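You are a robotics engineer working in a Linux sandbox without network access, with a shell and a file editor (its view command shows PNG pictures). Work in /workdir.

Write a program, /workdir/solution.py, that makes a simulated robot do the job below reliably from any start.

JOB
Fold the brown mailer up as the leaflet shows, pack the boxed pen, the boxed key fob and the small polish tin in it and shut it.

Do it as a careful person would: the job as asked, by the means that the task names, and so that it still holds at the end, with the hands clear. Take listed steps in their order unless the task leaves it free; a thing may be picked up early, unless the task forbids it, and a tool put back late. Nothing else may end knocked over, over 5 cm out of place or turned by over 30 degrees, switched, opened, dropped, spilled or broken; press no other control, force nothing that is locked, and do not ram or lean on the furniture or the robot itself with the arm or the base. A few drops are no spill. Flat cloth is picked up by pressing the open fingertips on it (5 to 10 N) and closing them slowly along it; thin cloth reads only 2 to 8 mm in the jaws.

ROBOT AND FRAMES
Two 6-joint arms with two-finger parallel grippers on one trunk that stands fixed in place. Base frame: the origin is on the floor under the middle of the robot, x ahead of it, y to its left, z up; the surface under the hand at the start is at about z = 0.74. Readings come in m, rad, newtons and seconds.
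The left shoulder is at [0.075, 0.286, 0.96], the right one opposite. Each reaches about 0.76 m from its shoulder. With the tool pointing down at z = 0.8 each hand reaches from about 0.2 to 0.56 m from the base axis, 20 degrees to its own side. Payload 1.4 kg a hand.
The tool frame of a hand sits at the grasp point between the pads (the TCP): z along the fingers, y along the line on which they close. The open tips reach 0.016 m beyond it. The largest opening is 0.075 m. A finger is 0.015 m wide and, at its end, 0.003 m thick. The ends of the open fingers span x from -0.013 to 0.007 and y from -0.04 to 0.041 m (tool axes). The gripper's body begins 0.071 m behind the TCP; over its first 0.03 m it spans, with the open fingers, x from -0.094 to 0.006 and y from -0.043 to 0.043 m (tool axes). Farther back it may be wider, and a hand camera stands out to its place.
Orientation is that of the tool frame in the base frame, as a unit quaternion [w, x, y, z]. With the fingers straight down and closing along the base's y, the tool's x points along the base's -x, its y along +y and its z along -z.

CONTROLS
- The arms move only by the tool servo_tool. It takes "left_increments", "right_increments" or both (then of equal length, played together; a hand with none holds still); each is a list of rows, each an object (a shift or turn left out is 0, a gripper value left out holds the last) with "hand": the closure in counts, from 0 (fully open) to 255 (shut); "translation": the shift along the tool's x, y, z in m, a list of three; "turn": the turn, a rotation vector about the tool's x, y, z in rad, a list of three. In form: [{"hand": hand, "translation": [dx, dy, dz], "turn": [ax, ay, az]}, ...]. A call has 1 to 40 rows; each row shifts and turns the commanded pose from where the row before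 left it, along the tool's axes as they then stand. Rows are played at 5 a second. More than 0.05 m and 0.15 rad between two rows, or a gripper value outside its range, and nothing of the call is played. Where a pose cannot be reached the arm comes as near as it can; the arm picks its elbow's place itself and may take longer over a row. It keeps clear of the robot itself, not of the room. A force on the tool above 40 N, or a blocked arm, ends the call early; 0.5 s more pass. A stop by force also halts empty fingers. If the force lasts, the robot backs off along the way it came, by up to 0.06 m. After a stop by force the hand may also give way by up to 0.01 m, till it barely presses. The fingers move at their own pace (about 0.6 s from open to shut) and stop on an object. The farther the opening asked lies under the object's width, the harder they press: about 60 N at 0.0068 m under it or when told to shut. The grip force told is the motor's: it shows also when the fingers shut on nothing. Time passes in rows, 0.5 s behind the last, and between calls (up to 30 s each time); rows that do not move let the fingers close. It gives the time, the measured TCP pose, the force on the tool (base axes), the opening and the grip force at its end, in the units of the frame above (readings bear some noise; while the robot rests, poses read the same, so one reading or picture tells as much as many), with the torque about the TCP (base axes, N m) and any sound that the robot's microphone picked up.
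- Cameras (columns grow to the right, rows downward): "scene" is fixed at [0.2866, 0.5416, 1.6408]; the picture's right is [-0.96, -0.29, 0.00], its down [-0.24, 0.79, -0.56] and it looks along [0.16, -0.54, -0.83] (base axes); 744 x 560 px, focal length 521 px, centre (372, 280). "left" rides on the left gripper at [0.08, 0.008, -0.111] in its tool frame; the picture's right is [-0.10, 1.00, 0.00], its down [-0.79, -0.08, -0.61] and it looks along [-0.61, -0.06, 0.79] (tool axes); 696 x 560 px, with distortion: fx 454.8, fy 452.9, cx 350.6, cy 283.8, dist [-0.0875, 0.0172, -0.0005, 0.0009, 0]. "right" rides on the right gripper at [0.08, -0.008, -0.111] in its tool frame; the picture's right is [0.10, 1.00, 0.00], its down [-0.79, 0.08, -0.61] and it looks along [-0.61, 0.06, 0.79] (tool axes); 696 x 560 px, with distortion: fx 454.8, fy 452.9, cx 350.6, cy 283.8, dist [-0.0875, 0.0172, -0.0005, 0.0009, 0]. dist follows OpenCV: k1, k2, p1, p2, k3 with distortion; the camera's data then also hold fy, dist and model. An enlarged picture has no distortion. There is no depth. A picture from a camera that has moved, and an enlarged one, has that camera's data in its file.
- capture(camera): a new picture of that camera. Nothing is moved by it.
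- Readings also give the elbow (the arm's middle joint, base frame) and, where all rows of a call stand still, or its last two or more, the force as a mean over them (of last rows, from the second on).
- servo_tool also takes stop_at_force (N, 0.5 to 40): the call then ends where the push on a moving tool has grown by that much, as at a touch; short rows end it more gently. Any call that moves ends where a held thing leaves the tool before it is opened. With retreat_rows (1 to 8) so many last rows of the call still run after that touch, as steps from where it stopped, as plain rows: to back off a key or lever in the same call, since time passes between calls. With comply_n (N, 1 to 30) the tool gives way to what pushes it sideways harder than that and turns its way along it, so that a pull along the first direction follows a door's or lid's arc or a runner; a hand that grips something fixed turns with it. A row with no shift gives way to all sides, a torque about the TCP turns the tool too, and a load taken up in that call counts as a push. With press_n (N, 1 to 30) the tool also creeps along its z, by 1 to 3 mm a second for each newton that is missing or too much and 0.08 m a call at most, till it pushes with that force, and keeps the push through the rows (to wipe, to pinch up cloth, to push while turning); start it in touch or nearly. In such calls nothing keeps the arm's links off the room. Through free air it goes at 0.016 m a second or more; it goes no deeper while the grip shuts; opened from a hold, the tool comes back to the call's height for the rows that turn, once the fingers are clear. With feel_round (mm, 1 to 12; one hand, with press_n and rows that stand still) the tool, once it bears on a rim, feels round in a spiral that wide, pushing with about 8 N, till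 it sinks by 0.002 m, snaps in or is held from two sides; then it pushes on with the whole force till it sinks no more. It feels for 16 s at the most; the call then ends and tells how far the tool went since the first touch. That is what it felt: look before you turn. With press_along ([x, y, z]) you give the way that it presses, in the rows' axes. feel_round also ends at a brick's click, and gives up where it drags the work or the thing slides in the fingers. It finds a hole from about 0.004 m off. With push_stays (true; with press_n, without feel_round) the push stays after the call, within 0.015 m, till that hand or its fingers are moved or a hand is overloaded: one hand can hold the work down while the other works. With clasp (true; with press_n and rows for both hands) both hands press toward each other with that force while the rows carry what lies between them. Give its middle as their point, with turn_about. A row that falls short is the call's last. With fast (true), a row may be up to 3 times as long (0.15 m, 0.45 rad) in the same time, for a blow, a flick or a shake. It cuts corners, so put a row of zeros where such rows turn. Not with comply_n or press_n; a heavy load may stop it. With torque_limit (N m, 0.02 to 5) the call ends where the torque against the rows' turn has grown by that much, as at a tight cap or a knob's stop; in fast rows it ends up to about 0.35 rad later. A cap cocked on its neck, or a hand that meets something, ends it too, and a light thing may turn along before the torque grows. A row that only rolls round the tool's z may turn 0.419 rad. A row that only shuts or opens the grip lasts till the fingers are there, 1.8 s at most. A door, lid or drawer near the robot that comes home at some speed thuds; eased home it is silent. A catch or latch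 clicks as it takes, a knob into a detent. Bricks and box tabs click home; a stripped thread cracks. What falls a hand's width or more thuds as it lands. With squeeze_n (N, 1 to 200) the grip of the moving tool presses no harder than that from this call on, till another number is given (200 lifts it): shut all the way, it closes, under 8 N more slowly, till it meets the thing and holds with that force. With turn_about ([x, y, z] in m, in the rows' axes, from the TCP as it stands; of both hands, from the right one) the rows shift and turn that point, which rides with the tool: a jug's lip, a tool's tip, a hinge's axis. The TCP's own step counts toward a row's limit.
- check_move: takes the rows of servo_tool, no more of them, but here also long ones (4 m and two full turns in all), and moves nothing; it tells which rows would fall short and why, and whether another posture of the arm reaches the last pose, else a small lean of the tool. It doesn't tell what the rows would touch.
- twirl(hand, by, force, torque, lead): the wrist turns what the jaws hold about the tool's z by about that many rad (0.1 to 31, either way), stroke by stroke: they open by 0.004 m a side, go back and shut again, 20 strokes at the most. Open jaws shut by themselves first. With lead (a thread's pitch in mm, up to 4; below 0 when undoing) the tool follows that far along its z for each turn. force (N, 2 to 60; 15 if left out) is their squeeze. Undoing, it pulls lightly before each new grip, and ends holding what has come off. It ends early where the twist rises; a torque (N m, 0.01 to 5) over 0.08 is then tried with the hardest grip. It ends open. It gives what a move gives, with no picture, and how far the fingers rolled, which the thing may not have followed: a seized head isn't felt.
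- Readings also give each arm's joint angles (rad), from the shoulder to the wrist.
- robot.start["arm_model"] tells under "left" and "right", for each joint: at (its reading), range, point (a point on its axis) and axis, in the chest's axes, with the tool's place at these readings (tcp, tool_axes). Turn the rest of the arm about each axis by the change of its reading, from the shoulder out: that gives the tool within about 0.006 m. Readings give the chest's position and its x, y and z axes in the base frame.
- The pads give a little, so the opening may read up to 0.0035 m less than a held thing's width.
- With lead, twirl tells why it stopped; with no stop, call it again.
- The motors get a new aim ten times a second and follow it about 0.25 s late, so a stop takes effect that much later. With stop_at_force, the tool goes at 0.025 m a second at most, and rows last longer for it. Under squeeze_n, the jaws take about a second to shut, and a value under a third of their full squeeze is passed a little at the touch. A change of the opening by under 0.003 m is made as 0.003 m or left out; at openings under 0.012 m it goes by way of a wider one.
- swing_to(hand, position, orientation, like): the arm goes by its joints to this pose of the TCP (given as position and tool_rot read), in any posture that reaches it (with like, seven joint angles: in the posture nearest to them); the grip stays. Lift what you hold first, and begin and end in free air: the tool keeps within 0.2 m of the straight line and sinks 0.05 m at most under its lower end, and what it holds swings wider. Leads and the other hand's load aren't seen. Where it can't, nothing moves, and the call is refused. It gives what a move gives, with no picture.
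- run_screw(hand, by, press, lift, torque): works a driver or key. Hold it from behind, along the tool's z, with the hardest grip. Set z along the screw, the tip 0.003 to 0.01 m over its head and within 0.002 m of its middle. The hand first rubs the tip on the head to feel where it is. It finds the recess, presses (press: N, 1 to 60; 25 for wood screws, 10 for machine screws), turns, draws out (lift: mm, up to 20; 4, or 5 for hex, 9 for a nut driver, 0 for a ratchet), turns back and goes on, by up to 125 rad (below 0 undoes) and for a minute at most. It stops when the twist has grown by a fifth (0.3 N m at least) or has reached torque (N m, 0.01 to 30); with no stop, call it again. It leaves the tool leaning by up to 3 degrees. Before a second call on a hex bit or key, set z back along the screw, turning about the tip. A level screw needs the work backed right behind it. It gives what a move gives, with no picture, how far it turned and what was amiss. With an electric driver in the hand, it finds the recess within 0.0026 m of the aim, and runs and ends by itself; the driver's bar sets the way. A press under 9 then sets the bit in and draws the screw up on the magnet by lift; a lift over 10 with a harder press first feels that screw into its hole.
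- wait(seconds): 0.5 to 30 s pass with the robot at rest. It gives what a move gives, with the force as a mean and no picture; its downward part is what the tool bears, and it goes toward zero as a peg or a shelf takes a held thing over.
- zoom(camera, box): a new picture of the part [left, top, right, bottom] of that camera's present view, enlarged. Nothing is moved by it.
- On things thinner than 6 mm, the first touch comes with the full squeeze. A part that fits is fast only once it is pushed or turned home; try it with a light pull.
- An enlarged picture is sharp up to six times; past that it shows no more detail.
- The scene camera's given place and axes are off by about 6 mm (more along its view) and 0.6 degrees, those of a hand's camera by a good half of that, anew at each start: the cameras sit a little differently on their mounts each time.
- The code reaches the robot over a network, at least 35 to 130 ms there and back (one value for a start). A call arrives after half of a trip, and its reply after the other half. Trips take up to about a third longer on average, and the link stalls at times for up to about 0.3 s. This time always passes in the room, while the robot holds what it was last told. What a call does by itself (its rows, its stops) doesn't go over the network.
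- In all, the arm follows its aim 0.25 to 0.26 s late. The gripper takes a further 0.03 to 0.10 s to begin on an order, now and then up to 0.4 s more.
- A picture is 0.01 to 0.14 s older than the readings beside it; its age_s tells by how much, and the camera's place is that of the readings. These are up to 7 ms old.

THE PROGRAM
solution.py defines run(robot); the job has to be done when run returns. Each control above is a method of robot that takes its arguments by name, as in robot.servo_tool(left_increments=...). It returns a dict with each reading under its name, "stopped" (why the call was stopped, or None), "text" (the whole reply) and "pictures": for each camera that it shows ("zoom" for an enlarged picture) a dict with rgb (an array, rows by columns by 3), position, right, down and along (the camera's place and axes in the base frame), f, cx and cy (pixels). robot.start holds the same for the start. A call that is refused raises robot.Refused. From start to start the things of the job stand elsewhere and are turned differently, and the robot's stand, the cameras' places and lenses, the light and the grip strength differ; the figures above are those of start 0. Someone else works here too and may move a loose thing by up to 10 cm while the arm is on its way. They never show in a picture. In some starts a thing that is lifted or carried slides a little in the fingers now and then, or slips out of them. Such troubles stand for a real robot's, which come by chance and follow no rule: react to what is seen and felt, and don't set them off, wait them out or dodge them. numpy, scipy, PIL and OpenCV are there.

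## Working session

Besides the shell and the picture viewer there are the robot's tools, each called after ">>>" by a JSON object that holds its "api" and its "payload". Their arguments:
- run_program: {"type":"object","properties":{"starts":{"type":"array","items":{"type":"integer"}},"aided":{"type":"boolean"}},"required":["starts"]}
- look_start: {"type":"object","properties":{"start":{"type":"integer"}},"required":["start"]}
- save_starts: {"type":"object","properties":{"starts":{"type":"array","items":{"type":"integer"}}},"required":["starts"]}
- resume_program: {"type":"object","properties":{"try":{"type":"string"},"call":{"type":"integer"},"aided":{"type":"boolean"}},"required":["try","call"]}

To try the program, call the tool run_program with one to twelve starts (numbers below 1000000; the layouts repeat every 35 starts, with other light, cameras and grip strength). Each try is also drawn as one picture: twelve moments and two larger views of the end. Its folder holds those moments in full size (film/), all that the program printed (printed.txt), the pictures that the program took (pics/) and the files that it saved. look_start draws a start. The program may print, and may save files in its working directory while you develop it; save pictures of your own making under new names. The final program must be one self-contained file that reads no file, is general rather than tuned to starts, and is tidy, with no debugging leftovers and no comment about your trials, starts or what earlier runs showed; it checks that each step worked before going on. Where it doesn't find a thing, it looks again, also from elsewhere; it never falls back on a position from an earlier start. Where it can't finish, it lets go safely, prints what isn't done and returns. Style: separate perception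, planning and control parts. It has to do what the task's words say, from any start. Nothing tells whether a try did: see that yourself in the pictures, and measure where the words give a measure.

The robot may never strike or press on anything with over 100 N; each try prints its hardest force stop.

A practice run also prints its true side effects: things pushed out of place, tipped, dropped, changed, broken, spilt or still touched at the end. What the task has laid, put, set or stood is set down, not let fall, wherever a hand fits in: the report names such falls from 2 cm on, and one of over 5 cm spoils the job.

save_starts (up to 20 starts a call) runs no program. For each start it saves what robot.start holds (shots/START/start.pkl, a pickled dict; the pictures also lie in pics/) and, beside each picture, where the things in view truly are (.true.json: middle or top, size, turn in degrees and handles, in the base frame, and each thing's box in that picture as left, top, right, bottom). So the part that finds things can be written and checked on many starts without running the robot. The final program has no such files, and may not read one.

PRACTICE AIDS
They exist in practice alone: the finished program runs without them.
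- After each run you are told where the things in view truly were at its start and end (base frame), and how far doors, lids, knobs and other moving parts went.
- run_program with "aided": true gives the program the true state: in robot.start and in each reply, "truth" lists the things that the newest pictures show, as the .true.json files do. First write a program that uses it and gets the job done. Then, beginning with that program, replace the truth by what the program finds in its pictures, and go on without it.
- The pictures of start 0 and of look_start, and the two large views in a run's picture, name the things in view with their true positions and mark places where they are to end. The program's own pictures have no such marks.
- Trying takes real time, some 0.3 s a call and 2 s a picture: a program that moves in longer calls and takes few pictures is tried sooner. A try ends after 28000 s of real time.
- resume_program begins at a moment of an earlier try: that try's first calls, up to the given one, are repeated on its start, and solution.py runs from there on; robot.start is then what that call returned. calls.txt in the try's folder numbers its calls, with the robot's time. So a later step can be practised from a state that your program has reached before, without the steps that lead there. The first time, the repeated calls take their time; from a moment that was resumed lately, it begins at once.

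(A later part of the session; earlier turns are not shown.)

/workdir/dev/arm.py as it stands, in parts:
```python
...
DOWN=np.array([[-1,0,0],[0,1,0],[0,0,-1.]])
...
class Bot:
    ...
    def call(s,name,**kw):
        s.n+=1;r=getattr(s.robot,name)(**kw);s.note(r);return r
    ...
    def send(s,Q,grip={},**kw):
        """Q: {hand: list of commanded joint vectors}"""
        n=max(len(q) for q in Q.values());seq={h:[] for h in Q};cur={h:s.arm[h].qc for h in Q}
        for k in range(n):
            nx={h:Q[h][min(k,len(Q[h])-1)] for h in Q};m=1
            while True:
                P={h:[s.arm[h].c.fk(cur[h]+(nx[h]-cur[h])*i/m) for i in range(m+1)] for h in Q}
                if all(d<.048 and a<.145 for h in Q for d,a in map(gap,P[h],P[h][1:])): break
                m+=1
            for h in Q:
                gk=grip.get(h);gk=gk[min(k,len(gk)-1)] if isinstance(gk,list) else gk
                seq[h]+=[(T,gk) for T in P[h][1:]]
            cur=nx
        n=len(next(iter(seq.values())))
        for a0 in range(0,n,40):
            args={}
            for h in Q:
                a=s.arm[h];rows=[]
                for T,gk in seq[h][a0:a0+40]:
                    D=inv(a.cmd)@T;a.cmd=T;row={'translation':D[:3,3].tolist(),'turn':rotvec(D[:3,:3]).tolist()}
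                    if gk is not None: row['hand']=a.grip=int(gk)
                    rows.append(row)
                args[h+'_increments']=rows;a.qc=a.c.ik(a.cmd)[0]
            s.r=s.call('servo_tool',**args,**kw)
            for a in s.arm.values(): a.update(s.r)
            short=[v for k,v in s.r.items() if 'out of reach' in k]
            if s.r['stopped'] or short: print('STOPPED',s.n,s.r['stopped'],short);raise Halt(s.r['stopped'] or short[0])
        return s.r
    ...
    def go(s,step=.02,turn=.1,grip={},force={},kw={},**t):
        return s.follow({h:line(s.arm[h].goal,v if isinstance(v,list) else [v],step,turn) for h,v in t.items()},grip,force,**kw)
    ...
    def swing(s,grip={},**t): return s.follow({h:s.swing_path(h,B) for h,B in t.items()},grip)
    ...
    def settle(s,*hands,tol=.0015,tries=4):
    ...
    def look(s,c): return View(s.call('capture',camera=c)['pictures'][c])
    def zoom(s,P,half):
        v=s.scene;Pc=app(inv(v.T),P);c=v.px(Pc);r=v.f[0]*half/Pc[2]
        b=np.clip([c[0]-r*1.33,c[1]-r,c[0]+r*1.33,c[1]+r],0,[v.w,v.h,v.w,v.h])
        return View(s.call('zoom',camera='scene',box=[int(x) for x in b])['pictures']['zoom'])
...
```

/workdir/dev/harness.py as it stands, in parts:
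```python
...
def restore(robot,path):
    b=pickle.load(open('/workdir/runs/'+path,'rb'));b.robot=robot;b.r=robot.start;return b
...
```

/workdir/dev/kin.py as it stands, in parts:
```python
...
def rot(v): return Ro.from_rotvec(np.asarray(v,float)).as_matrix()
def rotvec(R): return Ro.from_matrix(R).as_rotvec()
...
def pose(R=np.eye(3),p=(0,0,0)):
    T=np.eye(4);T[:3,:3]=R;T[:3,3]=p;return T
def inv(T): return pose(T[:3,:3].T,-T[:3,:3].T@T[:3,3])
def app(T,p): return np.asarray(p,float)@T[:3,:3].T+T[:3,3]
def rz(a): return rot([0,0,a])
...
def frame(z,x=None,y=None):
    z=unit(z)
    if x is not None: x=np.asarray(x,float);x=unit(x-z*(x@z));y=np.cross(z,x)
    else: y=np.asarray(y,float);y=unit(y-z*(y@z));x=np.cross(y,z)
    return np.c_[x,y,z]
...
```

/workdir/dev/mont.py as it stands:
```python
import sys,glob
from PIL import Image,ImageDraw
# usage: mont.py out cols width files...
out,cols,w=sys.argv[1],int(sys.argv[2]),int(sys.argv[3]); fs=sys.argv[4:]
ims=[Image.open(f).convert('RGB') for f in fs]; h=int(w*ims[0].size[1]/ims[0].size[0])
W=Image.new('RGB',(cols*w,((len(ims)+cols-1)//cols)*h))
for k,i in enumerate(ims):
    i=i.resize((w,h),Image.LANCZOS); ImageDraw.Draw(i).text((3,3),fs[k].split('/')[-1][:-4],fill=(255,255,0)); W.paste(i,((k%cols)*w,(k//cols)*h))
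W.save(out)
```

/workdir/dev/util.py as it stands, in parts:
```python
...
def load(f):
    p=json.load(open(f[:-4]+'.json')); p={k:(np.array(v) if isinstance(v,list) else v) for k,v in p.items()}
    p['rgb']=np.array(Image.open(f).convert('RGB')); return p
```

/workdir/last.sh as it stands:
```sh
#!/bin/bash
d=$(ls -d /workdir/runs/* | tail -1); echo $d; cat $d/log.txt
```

```bash
cd /workdir; python3 - <<'E'
import json
d=json.load(open('shots/5/pics/000_scene.true.json'))
for t in d['things']:
    t.pop('box',None); print(t)
print([k for k in d if k!='things'])
E
cat runs/013_start5/printed.txt; ls pics; python3 - <<'E'
import json
for s in range(23):
    d=json.load(open(f'/workdir/shots/{s}/pics/000_scene.true.json'))
    T={t['name']:t for t in d['things']}
    j=json.load(open(f'/workdir/shots/{s}/pics/000_scene.json'))
    m=T['brown mailer']
    print(s,m['centre'][:2],m['yaw']+90,[ (T[n]['centre'][:2],T[n]['yaw']) if n in T else None for n in ('boxed pen','boxed key fob','small polish tin')],[round(x,2) for x in j['position']],round(j['f']))
E
```

```text
{'name': 'brown mailer', 'centre': [0.372, 0.098, 0.741], 'size': [0.206, 0.123, 0.003], 'yaw': -78.0, 'tilt': 0, 'foot_top_z': [0.74, 0.743]}
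{'name': 'boxed pen', 'centre': [0.541, -0.26, 0.766], 'size': [0.034, 0.14, 0.016], 'yaw': -114.0, 'tilt': 0, 'foot_top_z': [0.758, 0.774]}
{'name': 'brown mailer inside', 'top': [0.376, 0.099, 0.743], 'size': [0.162, 0.096], 'yaw': -78.0}
{'name': 'boxed key fob', 'centre': [0.529, -0.336, 0.766], 'size': [0.036, 0.07, 0.016], 'yaw': -114.0, 'tilt': 0, 'foot_top_z': [0.758, 0.774]}
{'name': 'small polish tin', 'centre': [0.413, -0.277, 0.766], 'size': [0.048, 0.048, 0.016], 'yaw': -114.0, 'tilt': 0, 'foot_top_z': [0.758, 0.774]}
{'name': 'brown mailer front wall', 'centre': [0.278, 0.078, 0.741], 'moves': 'turns', 'axis': [-0.21, 0.98, 0.0], 'pivot': [0.312, 0.085, 0.741], 'now': 0.0, 'shut_open': [90.0, 0.0]}
{'name': 'brown mailer right front ear', 'centre': [0.306, -0.047, 0.741], 'handles': [[0.315, -0.067, 0.741]], 'moves': 'turns', 'axis': [-0.98, -0.21, 0.0], 'pivot': [0.298, -0.02, 0.741], 'now': -0.0, 'shut_open': [90.0, 0.0]}
{'name': 'brown mailer left front ear', 'centre': [0.251, 0.202, 0.741], 'handles': [[0.25, 0.225, 0.741]], 'moves': 'turns', 'axis': [0.98, 0.21, 0.0], 'pivot': [0.255, 0.175, 0.741], 'now': -0.0, 'shut_open': [90.0, 0.0]}
{'name': 'brown mailer right outer wall', 'centre': [0.402, -0.037, 0.741], 'moves': 'turns', 'axis': [-0.98, -0.21, 0.0], 'pivot': [0.394, -0.003, 0.741], 'now': 0.0, 'shut_open': [90.0, 0.0]}
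{'name': 'brown mailer right wall top', 'centre': [0.41, -0.075, 0.741], 'moves': 'turns', 'axis': [-0.98, -0.21, 0.0], 'pivot': [0.409, -0.072, 0.741], 'now': 0.0, 'shut_open': [90.0, 0.0]}
{'name': 'brown mailer left outer wall', 'centre': [0.342, 0.234, 0.741], 'moves': 'turns', 'axis': [0.98, 0.21, 0.0], 'pivot': [0.35, 0.199, 0.741], 'now': 0.0, 'shut_open': [90.0, 0.0]}
{'name': 'brown mailer back wall', 'centre': [0.467, 0.119, 0.741], 'moves': 'turns', 'axis': [0.21, -0.98, 0.0], 'pivot': [0.432, 0.111, 0.741], 'now': -0.0, 'shut_open': [90.0, 0.0]}
{'name': 'brown mailer right inner wall', 'centre': [0.418, -0.113, 0.741], 'handles': [[0.424, -0.139, 0.741]], 'moves': 'turns', 'axis': [-0.98, -0.21, 0.0], 'pivot': [0.411, -0.079, 0.741], 'now': 0.0, 'shut_open': [90.0, 0.0]}
{'name': 'brown mailer left wall top', 'centre': [0.334, 0.272, 0.741], 'moves': 'turns', 'axis': [0.98, 0.21, 0.0], 'pivot': [0.335, 0.269, 0.741], 'now': 0.0, 'shut_open': [90.0, 0.0]}
{'name': 'brown mailer right back ear', 'centre': [0.493, -0.006, 0.741], 'handles': [[0.494, -0.028, 0.741]], 'moves': 'turns', 'axis': [-0.98, -0.21, 0.0], 'pivot': [0.489, 0.022, 0.741], 'now': 0.0, 'shut_open': [90.0, 0.0]}
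{'name': 'brown mailer left back ear', 'centre': [0.438, 0.243, 0.741], 'handles': [[0.43, 0.264, 0.741]], 'moves': 'turns', 'axis': [0.98, 0.21, 0.0], 'pivot': [0.446, 0.217, 0.741], 'now': 0.0, 'shut_open': [90.0, 0.0]}
['time_s']
EXC Halt("row 3 (row 3: the arm would meet the robot's body; short by 0.006 m and 0.017 rad)")
all.png
leaf.png
m.png
rect.png
s17.png
s5.png
s9.png
0 [0.336, 0.153] -17.0 [([0.417, -0.327], 64.0), ([0.432, -0.252], 64.0), ([0.545, -0.316], 64.0)] [0.29, 0.54, 1.64] 521
1 [0.486, 0.284] 3.0 [([0.562, -0.065], -61.0), ([0.615, -0.121], -61.0), ([0.497, -0.177], -61.0)] [0.18, -0.58, 1.6] 527
2 [0.329, 0.157] 19.0 [([0.465, -0.301], 163.0), ([0.389, -0.298], 163.0), ([0.435, -0.176], 163.0)] [0.05, 0.66, 1.43] 702
3 [0.407, 0.233] 31.0 [([0.539, -0.113], -136.0), ([0.5, -0.179], -136.0), ([0.414, -0.081], -136.0)] [0.2, -0.47, 1.71] 718
4 [0.362, 0.264] 12.0 [([0.572, -0.118], -172.0), ([0.502, -0.149], -172.0), ([0.489, -0.02], -172.0)] [0.16, 0.85, 1.42] 584
5 [0.372, 0.098] 12.0 [([0.541, -0.26], -114.0), ([0.529, -0.336], -114.0), ([0.413, -0.277], -114.0)] [0.45, 0.6, 1.56] 552
6 [0.377, 0.265] -33.0 [([0.42, -0.153], 40.0), ([0.464, -0.091], 40.0), ([0.541, -0.196], 40.0)] [-0.16, 0.59, 1.97] 769
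7 [0.442, 0.236] -24.0 [([0.541, -0.037], -87.0), ([0.564, -0.11], -87.0), ([0.434, -0.109], -87.0)] [-0.28, -0.58, 1.8] 769
8 [0.414, 0.236] -20.0 [([0.498, -0.191], 157.0), ([0.422, -0.18], 157.0), ([0.48, -0.064], 157.0)] [0.44, 0.8, 1.57] 586
9 [0.389, 0.125] 27.0 [([0.5, -0.327], 58.0), ([0.523, -0.254], 58.0), ([0.629, -0.329], 58.0)] [0.21, -0.61, 1.67] 769
10 [0.469, 0.271] -14.0 [([0.56, -0.049], -76.0), ([0.597, -0.116], -76.0), ([0.47, -0.141], -76.0)] [0.53, 0.81, 1.58] 572
11 [0.365, 0.245] -8.0 [([0.378, -0.173], 64.0), ([0.393, -0.098], 64.0), ([0.506, -0.161], 64.0)] [0.06, 0.71, 1.52] 612
12 [0.372, 0.255] -31.0 [([0.501, -0.062], -43.0), ([0.569, -0.098], -43.0), ([0.475, -0.188], -43.0)] [0.04, 0.48, 1.7] 665
13 [0.408, 0.252] 10.0 [([0.533, -0.143], -112.0), ([0.523, -0.219], -112.0), None] [0.28, 0.73, 1.55] 550
14 [0.384, 0.244] 16.0 [([0.477, -0.213], -175.0), ([0.405, -0.239], -175.0), ([0.401, -0.109], -175.0)] [0.13, 0.49, 1.7] 546
15 [0.412, 0.171] -20.0 [([0.597, -0.351], 124.0), ([0.539, -0.301], 124.0), ([0.65, -0.234], 124.0)] [-0.03, 0.63, 1.41] 702
16 [0.392, 0.241] 23.0 [([0.524, -0.155], 94.0), ([0.499, -0.083], 94.0), ([0.629, -0.081], 94.0)] [0.17, 0.87, 1.44] 611
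17 [0.341, 0.09] 21.0 [([0.413, -0.265], -139.0), ([0.37, -0.329], -139.0), ([0.29, -0.226], -139.0)] [0.24, 0.65, 1.55] 769
18 [0.427, 0.177] -21.0 [([0.515, -0.185], 98.0), ([0.485, -0.114], 98.0), ([0.615, -0.104], 98.0)] [0.15, 0.69, 1.45] 655
19 [0.419, 0.197] -25.0 [([0.641, -0.198], -169.0), ([0.573, -0.233], -169.0), ([0.554, -0.104], -169.0)] [-0.0, -0.62, 1.98] 688
20 [0.331, 0.138] -35.0 [([0.418, -0.182], -84.0), ([0.445, -0.253], -84.0), ([0.315, -0.26], -84.0)] [-0.03, -0.97, 1.57] 769
21 [0.446, 0.244] 0.0 [([0.445, -0.208], 28.0), ([0.5, -0.156], 28.0), ([0.556, -0.273], 28.0)] [0.24, 0.77, 1.46] 551
22 [0.362, 0.382] -19.0 [([0.498, -0.161], 130.0), ([0.435, -0.117], 130.0), ([0.54, -0.04], 130.0)] [-0.08, -0.33, 1.64] 769
```

View /workdir/runs/013_start5/film.png

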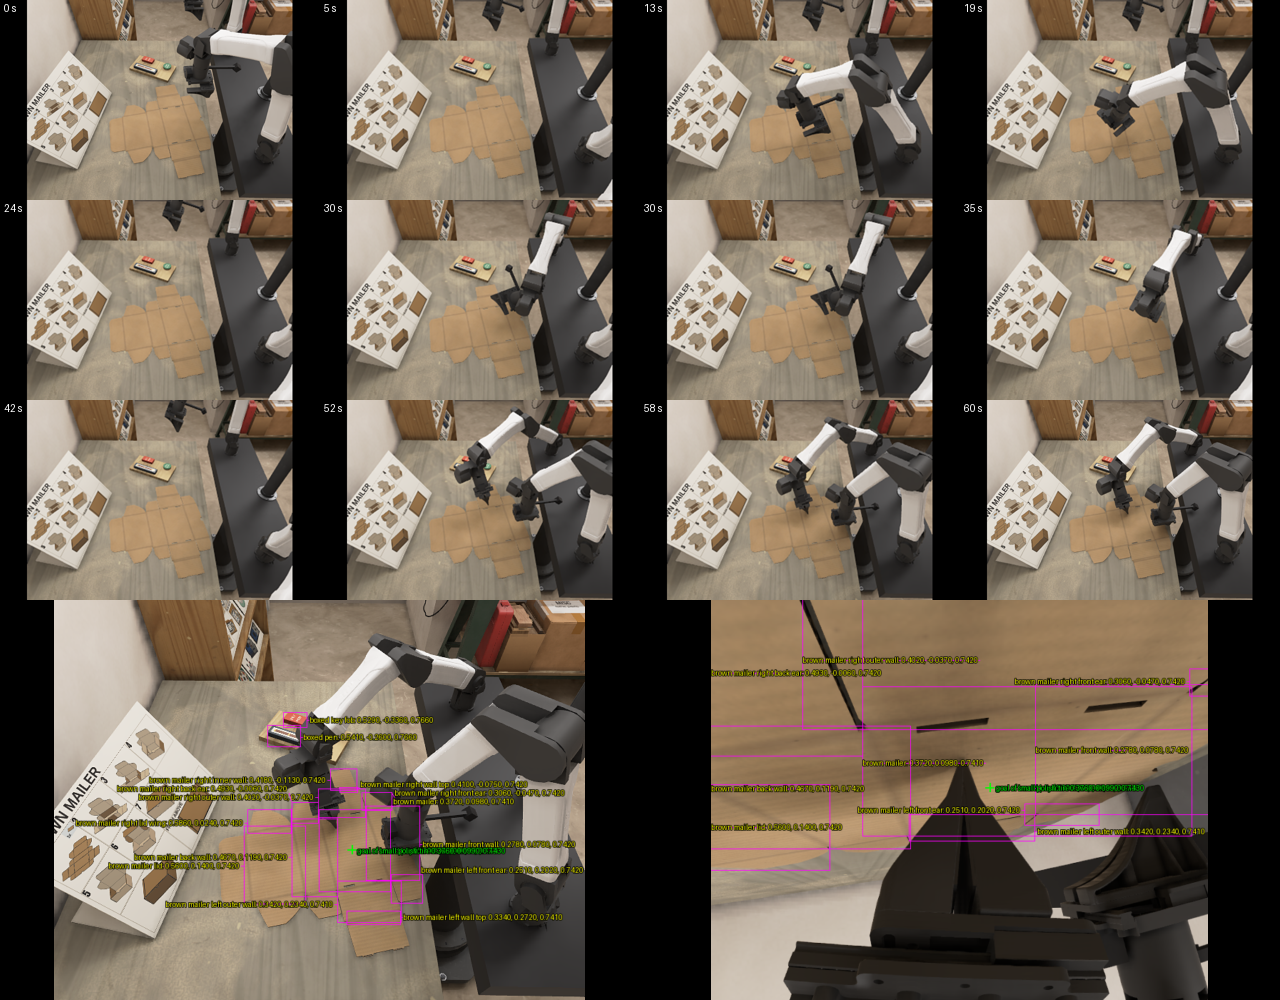

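```bash
cd /workdir; python3 - <<'E'
import re
s=open('dev/arm.py').read()
s=s.replace("short=[v for k,v in s.r.items() if 'out of reach' in k]","short=[(k[:5],v) for k,v in s.r.items() if 'out of reach' in k]")
open('dev/arm.py','w').write(s)
E
cat > solution.py <<'E'
import sys,pickle; sys.path.insert(0,'/workdir/dev')
from arm import *; from harness import *
@quiet
def run(robot):
    b=restore(robot,'013_start5/ck_cal.pkl');M=b.M
    a=b.arm['left']
    b.swing(left=pose(rz(.35)@DOWN,[.33,.15,.86]),grip={'left':255})
    def tip(R,p): return M@pose(R,p)@pose(p=[0,0,-0.016])
    def rep(tag,pic=True):
        if pic: b.zoom(app(M,[-.08,0.04,.02]),0.08)
        print(tag,b.n,[app(inv(M)@b.arm[h].T,[0,0,.016])*1e3 for h in H],a.force,b.truth['front wall']['now'],b.truth['brown mailer']['centre'],b.truth['brown mailer']['tilt'],b.r.get('sound'))
    Rr=frame([-.2,.6,-.8],x=[0,-1,0])
    Rl=frame([0,0,-1],x=[-.5,-.85,0])
    v=.06
    b.swing(left=tip(Rl,[-.15,v,.05]),right=tip(Rr,[0.03,-.06,.08]),grip={'left':255,'right':255})
    b.go(left=tip(Rl,[-.15,v,.01]),right=tip(Rr,[0.03,-.06,.01]),step=.01); b.settle(*H); rep('above')
    b.go(left=tip(Rl,[-.15,v,-.001]),right=tip(Rr,[0.03,-.06,.0]),step=.003,force={'right':[0,0,-5]}); rep('down')
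    b.go(left=tip(Rl,[-.128,v,-.001]),step=.004); rep('in')
    for an in (10,20,30,45,60):
        an=np.radians(an); r=0.066
        b.go(left=tip(Rl,[-.0614-r*np.cos(an),v,-.001+r*np.sin(an)]),step=.004); rep('lift')
    b.go(left=tip(Rl,[-.15,v,.05]),step=.005); rep('away')
    for u in (-.10,-.085,-.07,-.05,-.03):
        b.go(left=[tip(Rl,[-.15,v,.004]),tip(Rl,[-.125,v,.004]),tip(Rl,[u,v,.03])],step=.01); rep('push')
        b.go(left=tip(Rl,[-.15,v,.035]),step=.01); rep('away')
    b.call('wait',seconds=20); rep('wait')
E
```

```text
(no output)
```

>>> {"api": "resume_program", "payload": {"try": "013_start5", "call": 20, "aided": true}}

```text
start 5: the program ran to its end; ended at 59 s after 9 calls; force stops 0; side effects: mb box is still touched; picture: runs/014_start5/film.png
truly, at the start (base frame, m): brown mailer middle [0.372, 0.098, 0.741], turned -78.0 degrees; boxed pen middle [0.541, -0.26, 0.766], turned -114.0 degrees; brown mailer inside top [0.376, 0.099, 0.743], turned -78.0 degrees; boxed key fob middle [0.529, -0.336, 0.766], turned -114.0 degrees; small polish tin middle [0.413, -0.277, 0.766], turned -114.0 degrees; brown mailer front wall middle [0.278, 0.078, 0.741], turned to 0.0 degrees (shut 90.0, open 0.0); brown mailer right front ear middle [0.306, -0.047, 0.741], turned to -0.0 degrees (shut 90.0, open 0.0); brown mailer left front ear middle [0.251, 0.202, 0.741], turned to -0.0 degrees (shut 90.0, open 0.0); brown mailer right outer wall middle [0.402, -0.037, 0.741], turned to 0.0 degrees (shut 90.0, open 0.0); brown mailer right wall top middle [0.41, -0.075, 0.741], turned to 0.0 degrees (shut 90.0, open 0.0); brown mailer left outer wall middle [0.342, 0.234, 0.741], turned to 0.0 degrees (shut 90.0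, open 0.0); brown mailer back wall middle [0.467, 0.119, 0.741], turned to -0.0 degrees (shut 90.0, open 0.0); brown mailer right inner wall middle [0.418, -0.113, 0.741], turned to 0.0 degrees (shut 90.0, open 0.0); brown mailer left wall top middle [0.334, 0.272, 0.741], turned to 0.0 degrees (shut 90.0, open 0.0); brown mailer right back ear middle [0.493, -0.006, 0.741], turned to 0.0 degrees (shut 90.0, open 0.0); brown mailer left back ear middle [0.438, 0.243, 0.741], turned to 0.0 degrees (shut 90.0, open 0.0)
truly, at the end (base frame, m): brown mailer middle [0.372, 0.098, 0.741], turned -78.0 degrees; boxed pen middle [0.541, -0.26, 0.766], turned -114.0 degrees; brown mailer inside top [0.376, 0.099, 0.743], turned -78.0 degrees; boxed key fob middle [0.529, -0.336, 0.766], turned -114.0 degrees; small polish tin middle [0.413, -0.277, 0.766], turned -114.0 degrees; brown mailer right outer wall middle [0.402, -0.037, 0.742], turned to 0.0 degrees (shut 90.0, open 0.0); brown mailer left front ear middle [0.251, 0.202, 0.742], turned to 0.0 degrees (shut 90.0, open 0.0); brown mailer front wall middle [0.278, 0.078, 0.742], turned to 0.0 degrees (shut 90.0, open 0.0); brown mailer right back ear middle [0.493, -0.006, 0.742], turned to 0.0 degrees (shut 90.0, open 0.0); brown mailer back wall middle [0.467, 0.119, 0.741], turned to -0.0 degrees (shut 90.0, open 0.0); brown mailer right wall top middle [0.41, -0.075, 0.742], turned to -0.0 degrees (shut 90.0, open 0.0); brown mailer right front ear middle [0.306, -0.047, 0.742], turned to 0.0 degrees (shut 90.0, open 0.0); brown mailer right inner wall middle [0.418, -0.113, 0.742], turned to -0.0 degrees (shut 90.0, open 0.0); brown mailer left outer wall middle [0.342, 0.234, 0.742], turned to 0.0 degrees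 (shut 90.0, open 0.0); brown mailer right lid wing middle [0.586, 0.024, 0.742], turned to 0.0 degrees (shut 90.0, open 0.0); brown mailer lid middle [0.56, 0.14, 0.741], turned to 0.0 degrees (shut 90.0, open 0.0)
truly, parts that move: brown mailer front wall turns from 90 (shut) to 0 (open) degrees: 0 at the start, 0 to 0 on the way, 0 at the end; brown mailer right front ear turns from 90 (shut) to 0 (open) degrees: -0 at the start, -0 to -0 on the way, 0 at the end; brown mailer left front ear turns from 90 (shut) to 0 (open) degrees: -0 at the start, -0 to -0 on the way, 0 at the end; brown mailer right outer wall turns from 90 (shut) to 0 (open) degrees: 0 at the start, 0 to 0 on the way, 0 at the end; brown mailer right wall top turns from 90 (shut) to 0 (open) degrees: 0 at the start, 0 to 0 on the way, -0 at the end; brown mailer left outer wall turns from 90 (shut) to 0 (open) degrees: 0 at the start, 0 to 0 on the way, 0 at the end; brown mailer back wall turns from 90 (shut) to 0 (open) degrees: -0 at the start, -0 to -0 on the way, -0 at the end; brown mailer right inner wall turns from 90 (shut) to 0 (open) degrees: 0 at the start, 0 to 0 on the way, -0 at the end
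EXC Halt(('left ', "row 2 (row 2: the arm would meet the robot's body; short by 0.006 m and 0.017 rad)"))
```

```bash
cd /workdir; ./last.sh
```

```text
/workdir/runs/014_start5
above 28 [array([-150.9,   62.4,    8.6]), array([ 27.5, -59.9,   7.9])] [-1.   0.4 -2.8] 0.0 [0.372, 0.098, 0.742] 0 None
STOPPED 29 None [('left ', "row 2 (row 2: the arm would meet the robot's body; short by 0.006 m and 0.017 rad)")]
 File "/workdir/dev/arm.py", line 107, in go
    return s.follow({h:line(s.arm[h].goal,v if isinstance(v,list) else [v],step,turn) for h,v in t.items()},grip,force,**kw)
           ~~~~~~~~^^^^^^^^^^^^^^^^^^^^^^^^^^^^^^^^^^^^^^^^^^^^^^^^^^^^^^^^^^^^^^^^^^^^^^^^^^^^^^^^^^^^^^^^^^^^^^^^^^^^^^^^^
  File "/workdir/dev/arm.py", line 105, in follow
    return s.send({h:s.arm[h].rows(p,force.get(h)) for h,p in paths.items()},grip,**kw)
           ~~~~~~^^^^^^^^^^^^^^^^^^^^^^^^^^^^^^^^^^^^^^^^^^^^^^^^^^^^^^^^^^^^^^^^^^^^^^
  File "/workdir/dev/arm.py", line 99, in send
    if s.r['stopped'] or short: print('STOPPED',s.n,s.r['stopped'],short);raise Halt(s.r['stopped'] or short[0])
                                                                          ^^^^^^^^^^^^^^^^^^^^^^^^^^^^^^^^^^^^^^
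arm.Halt: ('left ', "row 2 (row 2: the arm would meet the robot's body; short by 0.006 m and 0.017 rad)")
```

```bash
cd /workdir; cat > solution.py <<'E'
import sys,pickle; sys.path.insert(0,'/workdir/dev')
from arm import *; from harness import *
@quiet
def run(robot):
    b=restore(robot,'013_start5/ck_cal.pkl');M=b.M
    a=b.arm['left']
    def ok(Ts):
        rows=[];c=a.cmd
        for T in Ts:
            D=inv(c)@T;c=T;rows.append({'translation':D[:3,3].tolist(),'turn':rotvec(D[:3,:3]).tolist()})
        r=robot.check_move(left_increments=rows);return r['text']
    print(ok([pose(DOWN,[.33,.2,.86]),pose(DOWN,[.2,.12,.75])]))
    print(ok([pose(DOWN,[.33,.2,.86]),pose(DOWN,[.3,.12,.75])]))
    for nm,R in [('yaw0',DOWN),('yaw-.6',rz(-.6)@DOWN),('yaw1.2',rz(1.2)@DOWN),('yaw-1.5',rz(-1.5)@DOWN),('tilt.5',rot([0,-.5,0])@DOWN),('tilt-.5',rot([0,.5,0])@DOWN)]:
      for y in (0,.12,.3,.42):
        out=[]
        for z in (.735,.75,.765,.78,.82,.87,.92):
            lo,hi=.08,.36
            for i in range(6):
                x=(lo+hi)/2
                t=ok([pose(R,[.36,y,.86]),pose(R,[x,y,z])])
                if 'row 2' in t: lo=x;why='B' if 'body' in t else 'x'
                else: hi=x
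            out.append('%.3f%s'%(hi,why))
        print(nm,y,out)
E
```

```text
(no output)
```

>>> {"api": "resume_program", "payload": {"try": "013_start5", "call": 20}}

```text
start 5: the program ran to its end; ended at 145 s after 1010 calls; force stops 0; side effects: none; picture: runs/015_start5/film.png
truly, at the start (base frame, m): brown mailer middle [0.372, 0.098, 0.741], turned -78.0 degrees; boxed pen middle [0.541, -0.26, 0.766], turned -114.0 degrees; brown mailer inside top [0.376, 0.099, 0.743], turned -78.0 degrees; boxed key fob middle [0.529, -0.336, 0.766], turned -114.0 degrees; small polish tin middle [0.413, -0.277, 0.766], turned -114.0 degrees; brown mailer front wall middle [0.278, 0.078, 0.741], turned to 0.0 degrees (shut 90.0, open 0.0); brown mailer right front ear middle [0.306, -0.047, 0.741], turned to -0.0 degrees (shut 90.0, open 0.0); brown mailer left front ear middle [0.251, 0.202, 0.741], turned to -0.0 degrees (shut 90.0, open 0.0); brown mailer right outer wall middle [0.402, -0.037, 0.741], turned to 0.0 degrees (shut 90.0, open 0.0); brown mailer right wall top middle [0.41, -0.075, 0.741], turned to 0.0 degrees (shut 90.0, open 0.0); brown mailer left outer wall middle [0.342, 0.234, 0.741], turned to 0.0 degrees (shut 90.0, open 0.0); brown mailer back wall middle [0.467, 0.119, 0.741], turned to -0.0 degrees (shut 90.0, open 0.0); brown mailer right inner wall middle [0.418, -0.113, 0.741], turned to 0.0 degrees (shut 90.0, open 0.0); brown mailer left wall top middle [0.334, 0.272, 0.741], turned to 0.0 degrees (shut 90.0, open 0.0); brown mailer right back ear middle [0.493, -0.006, 0.741], turned to 0.0 degrees (shut 90.0, open 0.0); brown mailer left back ear middle [0.438, 0.243, 0.741], turned to 0.0 degrees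 (shut 90.0, open 0.0)
truly, at the end (base frame, m): brown mailer middle [0.372, 0.098, 0.741], turned -78.0 degrees; boxed pen middle [0.541, -0.26, 0.766], turned -114.0 degrees; brown mailer inside top [0.376, 0.099, 0.743], turned -78.0 degrees; boxed key fob middle [0.529, -0.336, 0.766], turned -114.0 degrees; small polish tin middle [0.413, -0.277, 0.766], turned -114.0 degrees; order board middle [0.498, -0.282, 0.749], turned -114.0 degrees; brown mailer right inner wall middle [0.418, -0.113, 0.741], turned to 0.0 degrees (shut 90.0, open 0.0); brown mailer left inner wall middle [0.326, 0.309, 0.741], turned to 0.0 degrees (shut 90.0, open 0.0); brown mailer right wall top middle [0.41, -0.075, 0.741], turned to 0.0 degrees (shut 90.0, open 0.0); brown mailer right front ear middle [0.306, -0.047, 0.741], turned to -0.0 degrees (shut 90.0, open 0.0); brown mailer left wall top middle [0.334, 0.272, 0.741], turned to 0.0 degrees (shut 90.0, open 0.0); brown mailer right outer wall middle [0.402, -0.037, 0.741], turned to 0.0 degrees (shut 90.0, open 0.0); brown mailer left outer wall middle [0.342, 0.234, 0.741], turned to 0.0 degrees (shut 90.0, open 0.0)
truly, parts that move: brown mailer front wall turns from 90 (shut) to 0 (open) degrees: 0 at the start, 0 to 0 on the way, 0 at the end; brown mailer right front ear turns from 90 (shut) to 0 (open) degrees: -0 at the start, -0 to -0 on the way, -0 at the end; brown mailer left front ear turns from 90 (shut) to 0 (open) degrees: -0 at the start, -0 to -0 on the way, -0 at the end; brown mailer right outer wall turns from 90 (shut) to 0 (open) degrees: 0 at the start, 0 to 0 on the way, 0 at the end; brown mailer right wall top turns from 90 (shut) to 0 (open) degrees: 0 at the start, 0 to 0 on the way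, 0 at the end; brown mailer left outer wall turns from 90 (shut) to 0 (open) degrees: 0 at the start, 0 to 0 on the way, 0 at the end; brown mailer back wall turns from 90 (shut) to 0 (open) degrees: -0 at the start, -0 to -0 on the way, -0 at the end; brown mailer right inner wall turns from 90 (shut) to 0 (open) degrees: 0 at the start, 0 to 0 on the way, 0 at the end
```

```bash
cd /workdir; ./last.sh
```

```text
/workdir/runs/015_start5
left hand would fall short: row 2 (row 2: the arm would meet the robot's body; short by 0.007 m and 0.0 rad; no clear posture reaches the last pose from here; it does with the tool turned by [-0.192, 0.192, 0.0] rad about the base axes)
every row is in reach
yaw0 0 ['0.264B', '0.255B', '0.172B', '0.172B', '0.172B', '0.172B', '0.084B']
yaw0 0.12 ['0.264B', '0.255B', '0.172B', '0.172B', '0.172B', '0.172B', '0.084B']
yaw0 0.3 ['0.264B', '0.255B', '0.207B', '0.203B', '0.229B', '0.224B', '0.194B']
yaw0 0.42 ['0.264B', '0.255B', '0.172B', '0.172B', '0.172B', '0.172B', '0.098B']
yaw-.6 0 ['0.246B', '0.237B', '0.207B', '0.207B', '0.203B', '0.194B', '0.084B']
yaw-.6 0.12 ['0.246B', '0.237B', '0.207B', '0.207B', '0.198B', '0.194B', '0.084B']
yaw-.6 0.3 ['0.246B', '0.237B', '0.203B', '0.203B', '0.198B', '0.194B', '0.150B']
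yaw-.6 0.42 ['0.207B', '0.207B', '0.207B', '0.207B', '0.198B', '0.194B', '0.111B']
yaw1.2 0 ['0.264x', '0.264x', '0.264x', '0.264x', '0.264x', '0.264x', '0.264x']
yaw1.2 0.12 ['0.224B', '0.224B', '0.224B', '0.224B', '0.220B', '0.203B', '0.163x']
yaw1.2 0.3 ['0.224B', '0.224B', '0.224B', '0.224B', '0.220B', '0.203B', '0.185B']
yaw1.2 0.42 ['0.220B', '0.216B', '0.216B', '0.216B', '0.216B', '0.203B', '0.115B']
yaw-1.5 0 ['0.229B', '0.229B', '0.229B', '0.229B', '0.220B', '0.203B', '0.084B']
yaw-1.5 0.12 ['0.229B', '0.229B', '0.229B', '0.229B', '0.220B', '0.203B', '0.084B']
yaw-1.5 0.3 ['0.229B', '0.229B', '0.229B', '0.229B', '0.220B', '0.207B', '0.185B']
yaw-1.5 0.42 ['0.229B', '0.229B', '0.229B', '0.229B', '0.220B', '0.207B', '0.176x']
tilt.5 0 ['0.316B', '0.312B', '0.312B', '0.312B', '0.189B', '0.167B', '0.133B']
tilt.5 0.12 ['0.312B', '0.312B', '0.316B', '0.312B', '0.189B', '0.167B', '0.084B']
tilt.5 0.3 ['0.312B', '0.312B', '0.316B', '0.316B', '0.251B', '0.268B', '0.272B']
tilt.5 0.42 ['0.316B', '0.316B', '0.316B', '0.312B', '0.189B', '0.167B', '0.128B']
tilt-.5 0 ['0.084B', '0.084B', '0.084B', '0.084B', '0.084B', '0.084B', '0.084B']
tilt-.5 0.12 ['0.084B', '0.084B', '0.084B', '0.084B', '0.084B', '0.084B', '0.084B']
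tilt-.5 0.3 ['0.141B', '0.150B', '0.154B', '0.163B', '0.176B', '0.176B', '0.141B']
tilt-.5 0.42 ['0.141B', '0.150B', '0.154B', '0.163B', '0.176B', '0.176B', '0.084B']
```

```bash
cd /workdir; cat > solution.py <<'E'
import sys,pickle; sys.path.insert(0,'/workdir/dev')
from arm import *; from harness import *
@quiet
def run(robot):
    b=restore(robot,'013_start5/ck_cal.pkl');M=b.M
    a=b.arm['left']
    b.swing(left=pose(rz(.35)@DOWN,[.36,.3,.86]),grip={'left':255})
    def tip(R,p): return M@pose(R,p)@pose(p=[0,0,-0.016])
    def rep(tag,pic=True):
        if pic: b.zoom(app(M,[.10,0.12,.02]),0.07)
        print(tag,b.n,[app(inv(M)@b.arm[h].T,[0,0,.016])*1e3 for h in H],a.force,b.truth['left back ear']['now'],b.truth['back wall']['now'],b.truth['brown mailer']['centre'],b.truth['brown mailer']['tilt'],b.r.get('sound'))
    Rr=frame([-.0,.6,-.8],x=[0,-1,0])
    Rl=frame([0,0,-1],x=[-1,0,0])
    u=.095
    b.swing(left=tip(Rl,[u,.175,.05]),right=tip(Rr,[0.03,-.06,.08]),grip={'left':255,'right':255})
    b.go(left=tip(Rl,[u,.175,.01]),right=tip(Rr,[0.03,-.06,.01]),step=.01); b.settle(*H); rep('above')
    b.go(left=tip(Rl,[u,.175,-.001]),right=tip(Rr,[0.03,-.06,.0]),step=.003,force={'right':[0,0,-5]}); rep('down')
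    b.go(left=tip(Rl,[u,.153,-.001]),step=.004); rep('in')
    for an in (10,20,30,45,60):
        an=np.radians(an); r=0.052
        b.go(left=tip(Rl,[u,.0998+r*np.cos(an),-.001+r*np.sin(an)]),step=.004); rep('lift')
    b.go(left=tip(Rl,[u,.175,.05]),step=.005); rep('away')
    for v in (.125,.11,.095,.075,.05):
        b.go(left=[tip(Rl,[u,.175,.004]),tip(Rl,[u,.15,.004]),tip(Rl,[u,v,.03])],step=.01); rep('push')
        b.go(left=tip(Rl,[u,.175,.035]),step=.01); rep('away')
    b.call('wait',seconds=20); rep('wait')
E
```

```text
(no output)
```

>>> {"api": "resume_program", "payload": {"try": "013_start5", "call": 20, "aided": true}}

```text
start 5: the program ran to its end; ended at 121 s after 44 calls; force stops 0; side effects: mb box is still touched; picture: runs/016_start5/film.png
truly, at the start (base frame, m): brown mailer middle [0.372, 0.098, 0.741], turned -78.0 degrees; boxed pen middle [0.541, -0.26, 0.766], turned -114.0 degrees; brown mailer inside top [0.376, 0.099, 0.743], turned -78.0 degrees; boxed key fob middle [0.529, -0.336, 0.766], turned -114.0 degrees; small polish tin middle [0.413, -0.277, 0.766], turned -114.0 degrees; brown mailer front wall middle [0.278, 0.078, 0.741], turned to 0.0 degrees (shut 90.0, open 0.0); brown mailer right front ear middle [0.306, -0.047, 0.741], turned to -0.0 degrees (shut 90.0, open 0.0); brown mailer left front ear middle [0.251, 0.202, 0.741], turned to -0.0 degrees (shut 90.0, open 0.0); brown mailer right outer wall middle [0.402, -0.037, 0.741], turned to 0.0 degrees (shut 90.0, open 0.0); brown mailer right wall top middle [0.41, -0.075, 0.741], turned to 0.0 degrees (shut 90.0, open 0.0); brown mailer left outer wall middle [0.342, 0.234, 0.741], turned to 0.0 degrees (shut 90.0, open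 0.0); brown mailer back wall middle [0.467, 0.119, 0.741], turned to -0.0 degrees (shut 90.0, open 0.0); brown mailer right inner wall middle [0.418, -0.113, 0.741], turned to 0.0 degrees (shut 90.0, open 0.0); brown mailer left wall top middle [0.334, 0.272, 0.741], turned to 0.0 degrees (shut 90.0, open 0.0); brown mailer right back ear middle [0.493, -0.006, 0.741], turned to 0.0 degrees (shut 90.0, open 0.0); brown mailer left back ear middle [0.438, 0.243, 0.741], turned to 0.0 degrees (shut 90.0, open 0.0)
truly, at the end (base frame, m): brown mailer middle [0.372, 0.099, 0.741], turned -78.0 degrees; boxed pen middle [0.541, -0.26, 0.766], turned -114.0 degrees; brown mailer inside top [0.376, 0.1, 0.743], turned -78.0 degrees; boxed key fob middle [0.529, -0.336, 0.766], turned -114.0 degrees; brown mailer left back ear middle [0.438, 0.244, 0.741], turned to 0.0 degrees (shut 90.0, open 0.0); brown mailer right outer wall middle [0.402, -0.037, 0.741], turned to 0.0 degrees (shut 90.0, open 0.0); brown mailer right back ear middle [0.493, -0.005, 0.741], turned to 0.0 degrees (shut 90.0, open 0.0); brown mailer back wall middle [0.467, 0.12, 0.741], turned to 0.0 degrees (shut 90.0, open 0.0); brown mailer left wall top middle [0.334, 0.272, 0.742], turned to -0.0 degrees (shut 90.0, open 0.0); brown mailer left outer wall middle [0.342, 0.234, 0.742], turned to -0.0 degrees (shut 90.0, open 0.0); brown mailer left inner wall middle [0.326, 0.31, 0.742], turned to 0.0 degrees (shut 90.0, open 0.0); brown mailer left lid wing middle [0.535, 0.256, 0.741], turned to -0.0 degrees (shut 90.0, open 0.0); brown mailer right front ear middle [0.306, -0.047, 0.741], turned to 0.0 degrees (shut 90.0, open 0.0); brown mailer front wall middle [0.278, 0.078, 0.742], turned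 to -0.0 degrees (shut 90.0, open 0.0); brown mailer right inner wall middle [0.419, -0.112, 0.742], turned to -0.0 degrees (shut 90.0, open 0.0); brown mailer right lid wing middle [0.586, 0.024, 0.741], turned to 0.0 degrees (shut 90.0, open 0.0)
truly, parts that move: brown mailer front wall turns from 90 (shut) to 0 (open) degrees: 0 at the start, 0 to 0 on the way, -0 at the end; brown mailer right front ear turns from 90 (shut) to 0 (open) degrees: -0 at the start, -0 to -0 on the way, 0 at the end; brown mailer left front ear turns from 90 (shut) to 0 (open) degrees: -0 at the start, -0 to -0 on the way, -0 at the end; brown mailer right outer wall turns from 90 (shut) to 0 (open) degrees: 0 at the start, 0 to 0 on the way, 0 at the end; brown mailer right wall top turns from 90 (shut) to 0 (open) degrees: 0 at the start, 0 to 0 on the way, -0 at the end; brown mailer left outer wall turns from 90 (shut) to 0 (open) degrees: 0 at the start, 0 to 0 on the way, -0 at the end; brown mailer back wall turns from 90 (shut) to 0 (open) degrees: -0 at the start, -0 to -0 on the way, 0 at the end; brown mailer right inner wall turns from 90 (shut) to 0 (open) degrees: 0 at the start, 0 to 0 on the way, -0 at the end
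```

```bash
cd /workdir; ./last.sh
```

```text
/workdir/runs/016_start5
above 26 [array([ 94.1, 173.8,  10. ]), array([ 29.2, -60.1,   9.3])] [-4.3  0.4  1.4] 0.0 -0.0 [0.372, 0.098, 0.741] 0 None
down 28 [array([ 94.1, 174.4,  -0.4]), array([ 27.2, -60. ,   5.4])] [ 0.6 -0.4  2. ] 0.0 0.0 [0.372, 0.098, 0.741] 0 None
in 30 [array([ 97.1, 152.9,   1.6]), array([ 27.3, -60. ,   5.3])] [-5.8  1.5  0.9] -0.0 0.0 [0.372, 0.098, 0.741] 0 None
lift 32 [array([ 94.3, 150.6,   6.3]), array([ 27.3, -60. ,   5.3])] [-0.6 -0.3 -2.4] -0.0 0.0 [0.372, 0.098, 0.741] 0 None
lift 34 [array([ 94.4, 147.8,  15.2]), array([ 27.4, -60. ,   5.4])] [ 0.  -0.4 -2.6] -0.0 0.0 [0.372, 0.098, 0.741] 0 None
lift 36 [array([ 94.1, 145. ,  23.3]), array([ 27.4, -60. ,   5.4])] [-0.8  1.4 -2.7] 0.0 0.0 [0.372, 0.098, 0.741] 0 None
lift 38 [array([ 94.2, 135.6,  33.7]), array([ 28. , -59.9,   5.7])] [-0.1  1.3 -2.7] 0.0 0.0 [0.372, 0.098, 0.741] 0 None
lift 40 [array([ 93.5, 124.8,  41.8]), array([ 27.9, -59.8,   5.7])] [-0.1  0.7 -2.4] 0.0 0.0 [0.372, 0.098, 0.741] 0 None
away 42 [array([ 93.4, 176.4,  46.9]), array([ 27.9, -59.8,   5.8])] [ 6.  -0.1 -0.9] 0.0 0.0 [0.372, 0.098, 0.741] 0 None
push 44 [array([ 96. , 123.2,  29.9]), array([ 28. , -59.7,   5.9])] [ 0.9  0.1 -2.7] 0.0 0.0 [0.372, 0.098, 0.741] 0 None
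away 46 [array([ 94. , 176.7,  31.7]), array([ 28.1, -59.6,   5.8])] [ 5.8 -0.7 -0.8] 0.0 0.0 [0.372, 0.098, 0.741] 0 None
push 48 [array([ 96.1, 110.1,  28.2]), array([ 28. , -59.6,   5.8])] [-0.5  1.6 -2.8] 0.0 0.0 [0.372, 0.098, 0.741] 0 None
away 50 [array([ 93.2, 176.6,  32. ]), array([ 28. , -59.6,   5.8])] [ 5.5  0.1 -1.6] 0.0 0.0 [0.372, 0.098, 0.741] 0 None
push 52 [array([97.3, 93.6, 32.3]), array([ 27.8, -59.8,   5.8])] [-5.3  2.   0.1] 0.0 0.0 [0.372, 0.098, 0.741] 0 None
away 54 [array([ 92.8, 176.1,  32. ]), array([ 27.9, -59.8,   5.8])] [ 5.7 -0.2 -1.5] 0.0 0.0 [0.372, 0.098, 0.741] 0 None
push 56 [array([97.2, 71.3, 32.6]), array([ 27.9, -59.8,   5.8])] [-6.2  2.1  0.3] 0.0 0.0 [0.372, 0.098, 0.741] 0 None
away 58 [array([ 93. , 176. ,  31.5]), array([ 28. , -59.8,   5.8])] [ 5.3 -0.3 -1.6] 0.0 0.0 [0.372, 0.098, 0.741] 0 None
push 60 [array([97. , 48. , 32.2]), array([ 28. , -59.7,   5.8])] [-6.3  2.1  1.4] 0.0 0.0 [0.372, 0.099, 0.741] 0 None
away 62 [array([ 93.4, 175.6,  32.1]), array([ 28. , -59.7,   5.8])] [ 7.1  0.  -2.5] 0.0 0.0 [0.372, 0.099, 0.741] 0 None
wait 64 [array([ 93.4, 175.6,  32.1]), array([ 28. , -59.7,   5.8])] [ 7.1  0.  -2.5] 0.0 0.0 [0.372, 0.099, 0.741] 0 None
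```

```bash
cd /workdir; python3 dev/mont.py pics/m.png 3 500 $(ls runs/016_start5/pics/*zoom.png | head -6)
```

```text
(no output)
```

View /workdir/pics/m.png

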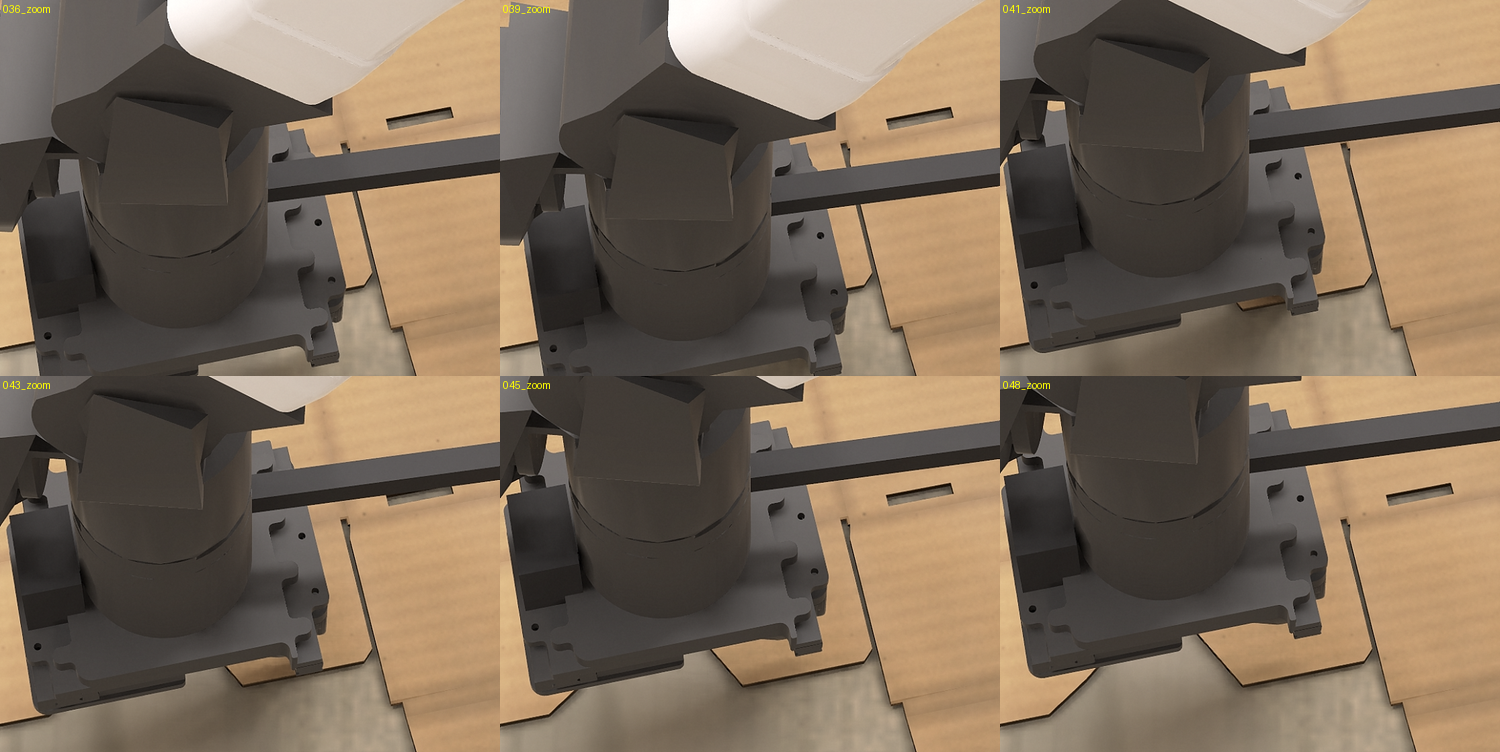

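```bash
cd /workdir; cat > solution.py <<'E'
import sys,pickle; sys.path.insert(0,'/workdir/dev')
from arm import *; from harness import *
@quiet
def run(robot):
    b=restore(robot,'013_start5/ck_cal.pkl');M=b.M
    a=b.arm['left']
    b.swing(left=pose(rz(.35)@DOWN,[.36,.3,.86]),grip={'left':255})
    def tip(R,p,o=(0,0,.016)): return M@pose(R,p)@pose(p=-np.array(o))
    def rep(tag,pic=True):
        if pic: b.look('left')
        print(tag,b.n,app(inv(M)@a.T,o)*1e3,a.force,b.truth['left back ear']['now'],b.truth['back wall']['now'],b.truth['brown mailer']['centre'],b.r.get('sound'))
    Rr=frame([-.0,.6,-.8],x=[0,-1,0])
    u=.092
    b.swing(right=tip(Rr,[0.03,-.06,.08]),grip={'right':255})
    b.go(right=tip(Rr,[0.03,-.06,.0]),step=.01,force={'right':[0,0,-6]})
    F=lambda *f:{'left':M[:3,:3]@np.array(f,float)}
    for name,Rl,o,g in [('open20',frame([0,-np.sin(.35),-np.cos(.35)],x=[-1,0,0]),(0,.0385,.016),0),
                      ('open45',frame([0,-np.sin(.8),-np.cos(.8)],x=[-1,0,0]),(0,.0385,.016),0),
                      ('shut35',frame([0,-np.sin(.6),-np.cos(.6)],x=[-1,0,0]),(0,0,.016),255),
                      ('side',frame([0,-np.sin(.15),-np.cos(.15)],x=[0,-1,0]),(.006,0,.016),255)]:
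        print(name)
        b.swing(left=tip(Rl,[u,.175,.05],o),grip={'left':g})
        b.go(left=tip(Rl,[u,.17,.006],o),step=.01); b.settle('left')
        b.go(left=tip(Rl,[u,.17,-.001],o),step=.003,force=F(0,0,-3)); rep('down',0)
        b.go(left=tip(Rl,[u,.154,-.001],o),step=.004,force=F(0,-3,-3)); rep('in')
        for an in (10,25,45):
            an=np.radians(an); r=0.055
            b.go(left=tip(Rl,[u,.0998+r*np.cos(an),-.001+r*np.sin(an)],o),step=.003,force=F(0,-3*np.cos(an),-3*np.sin(an))); rep('lift')
        b.go(left=tip(Rl,[u,.185,.05],o),step=.005); rep('away')
E
```

```text
(no output)
```

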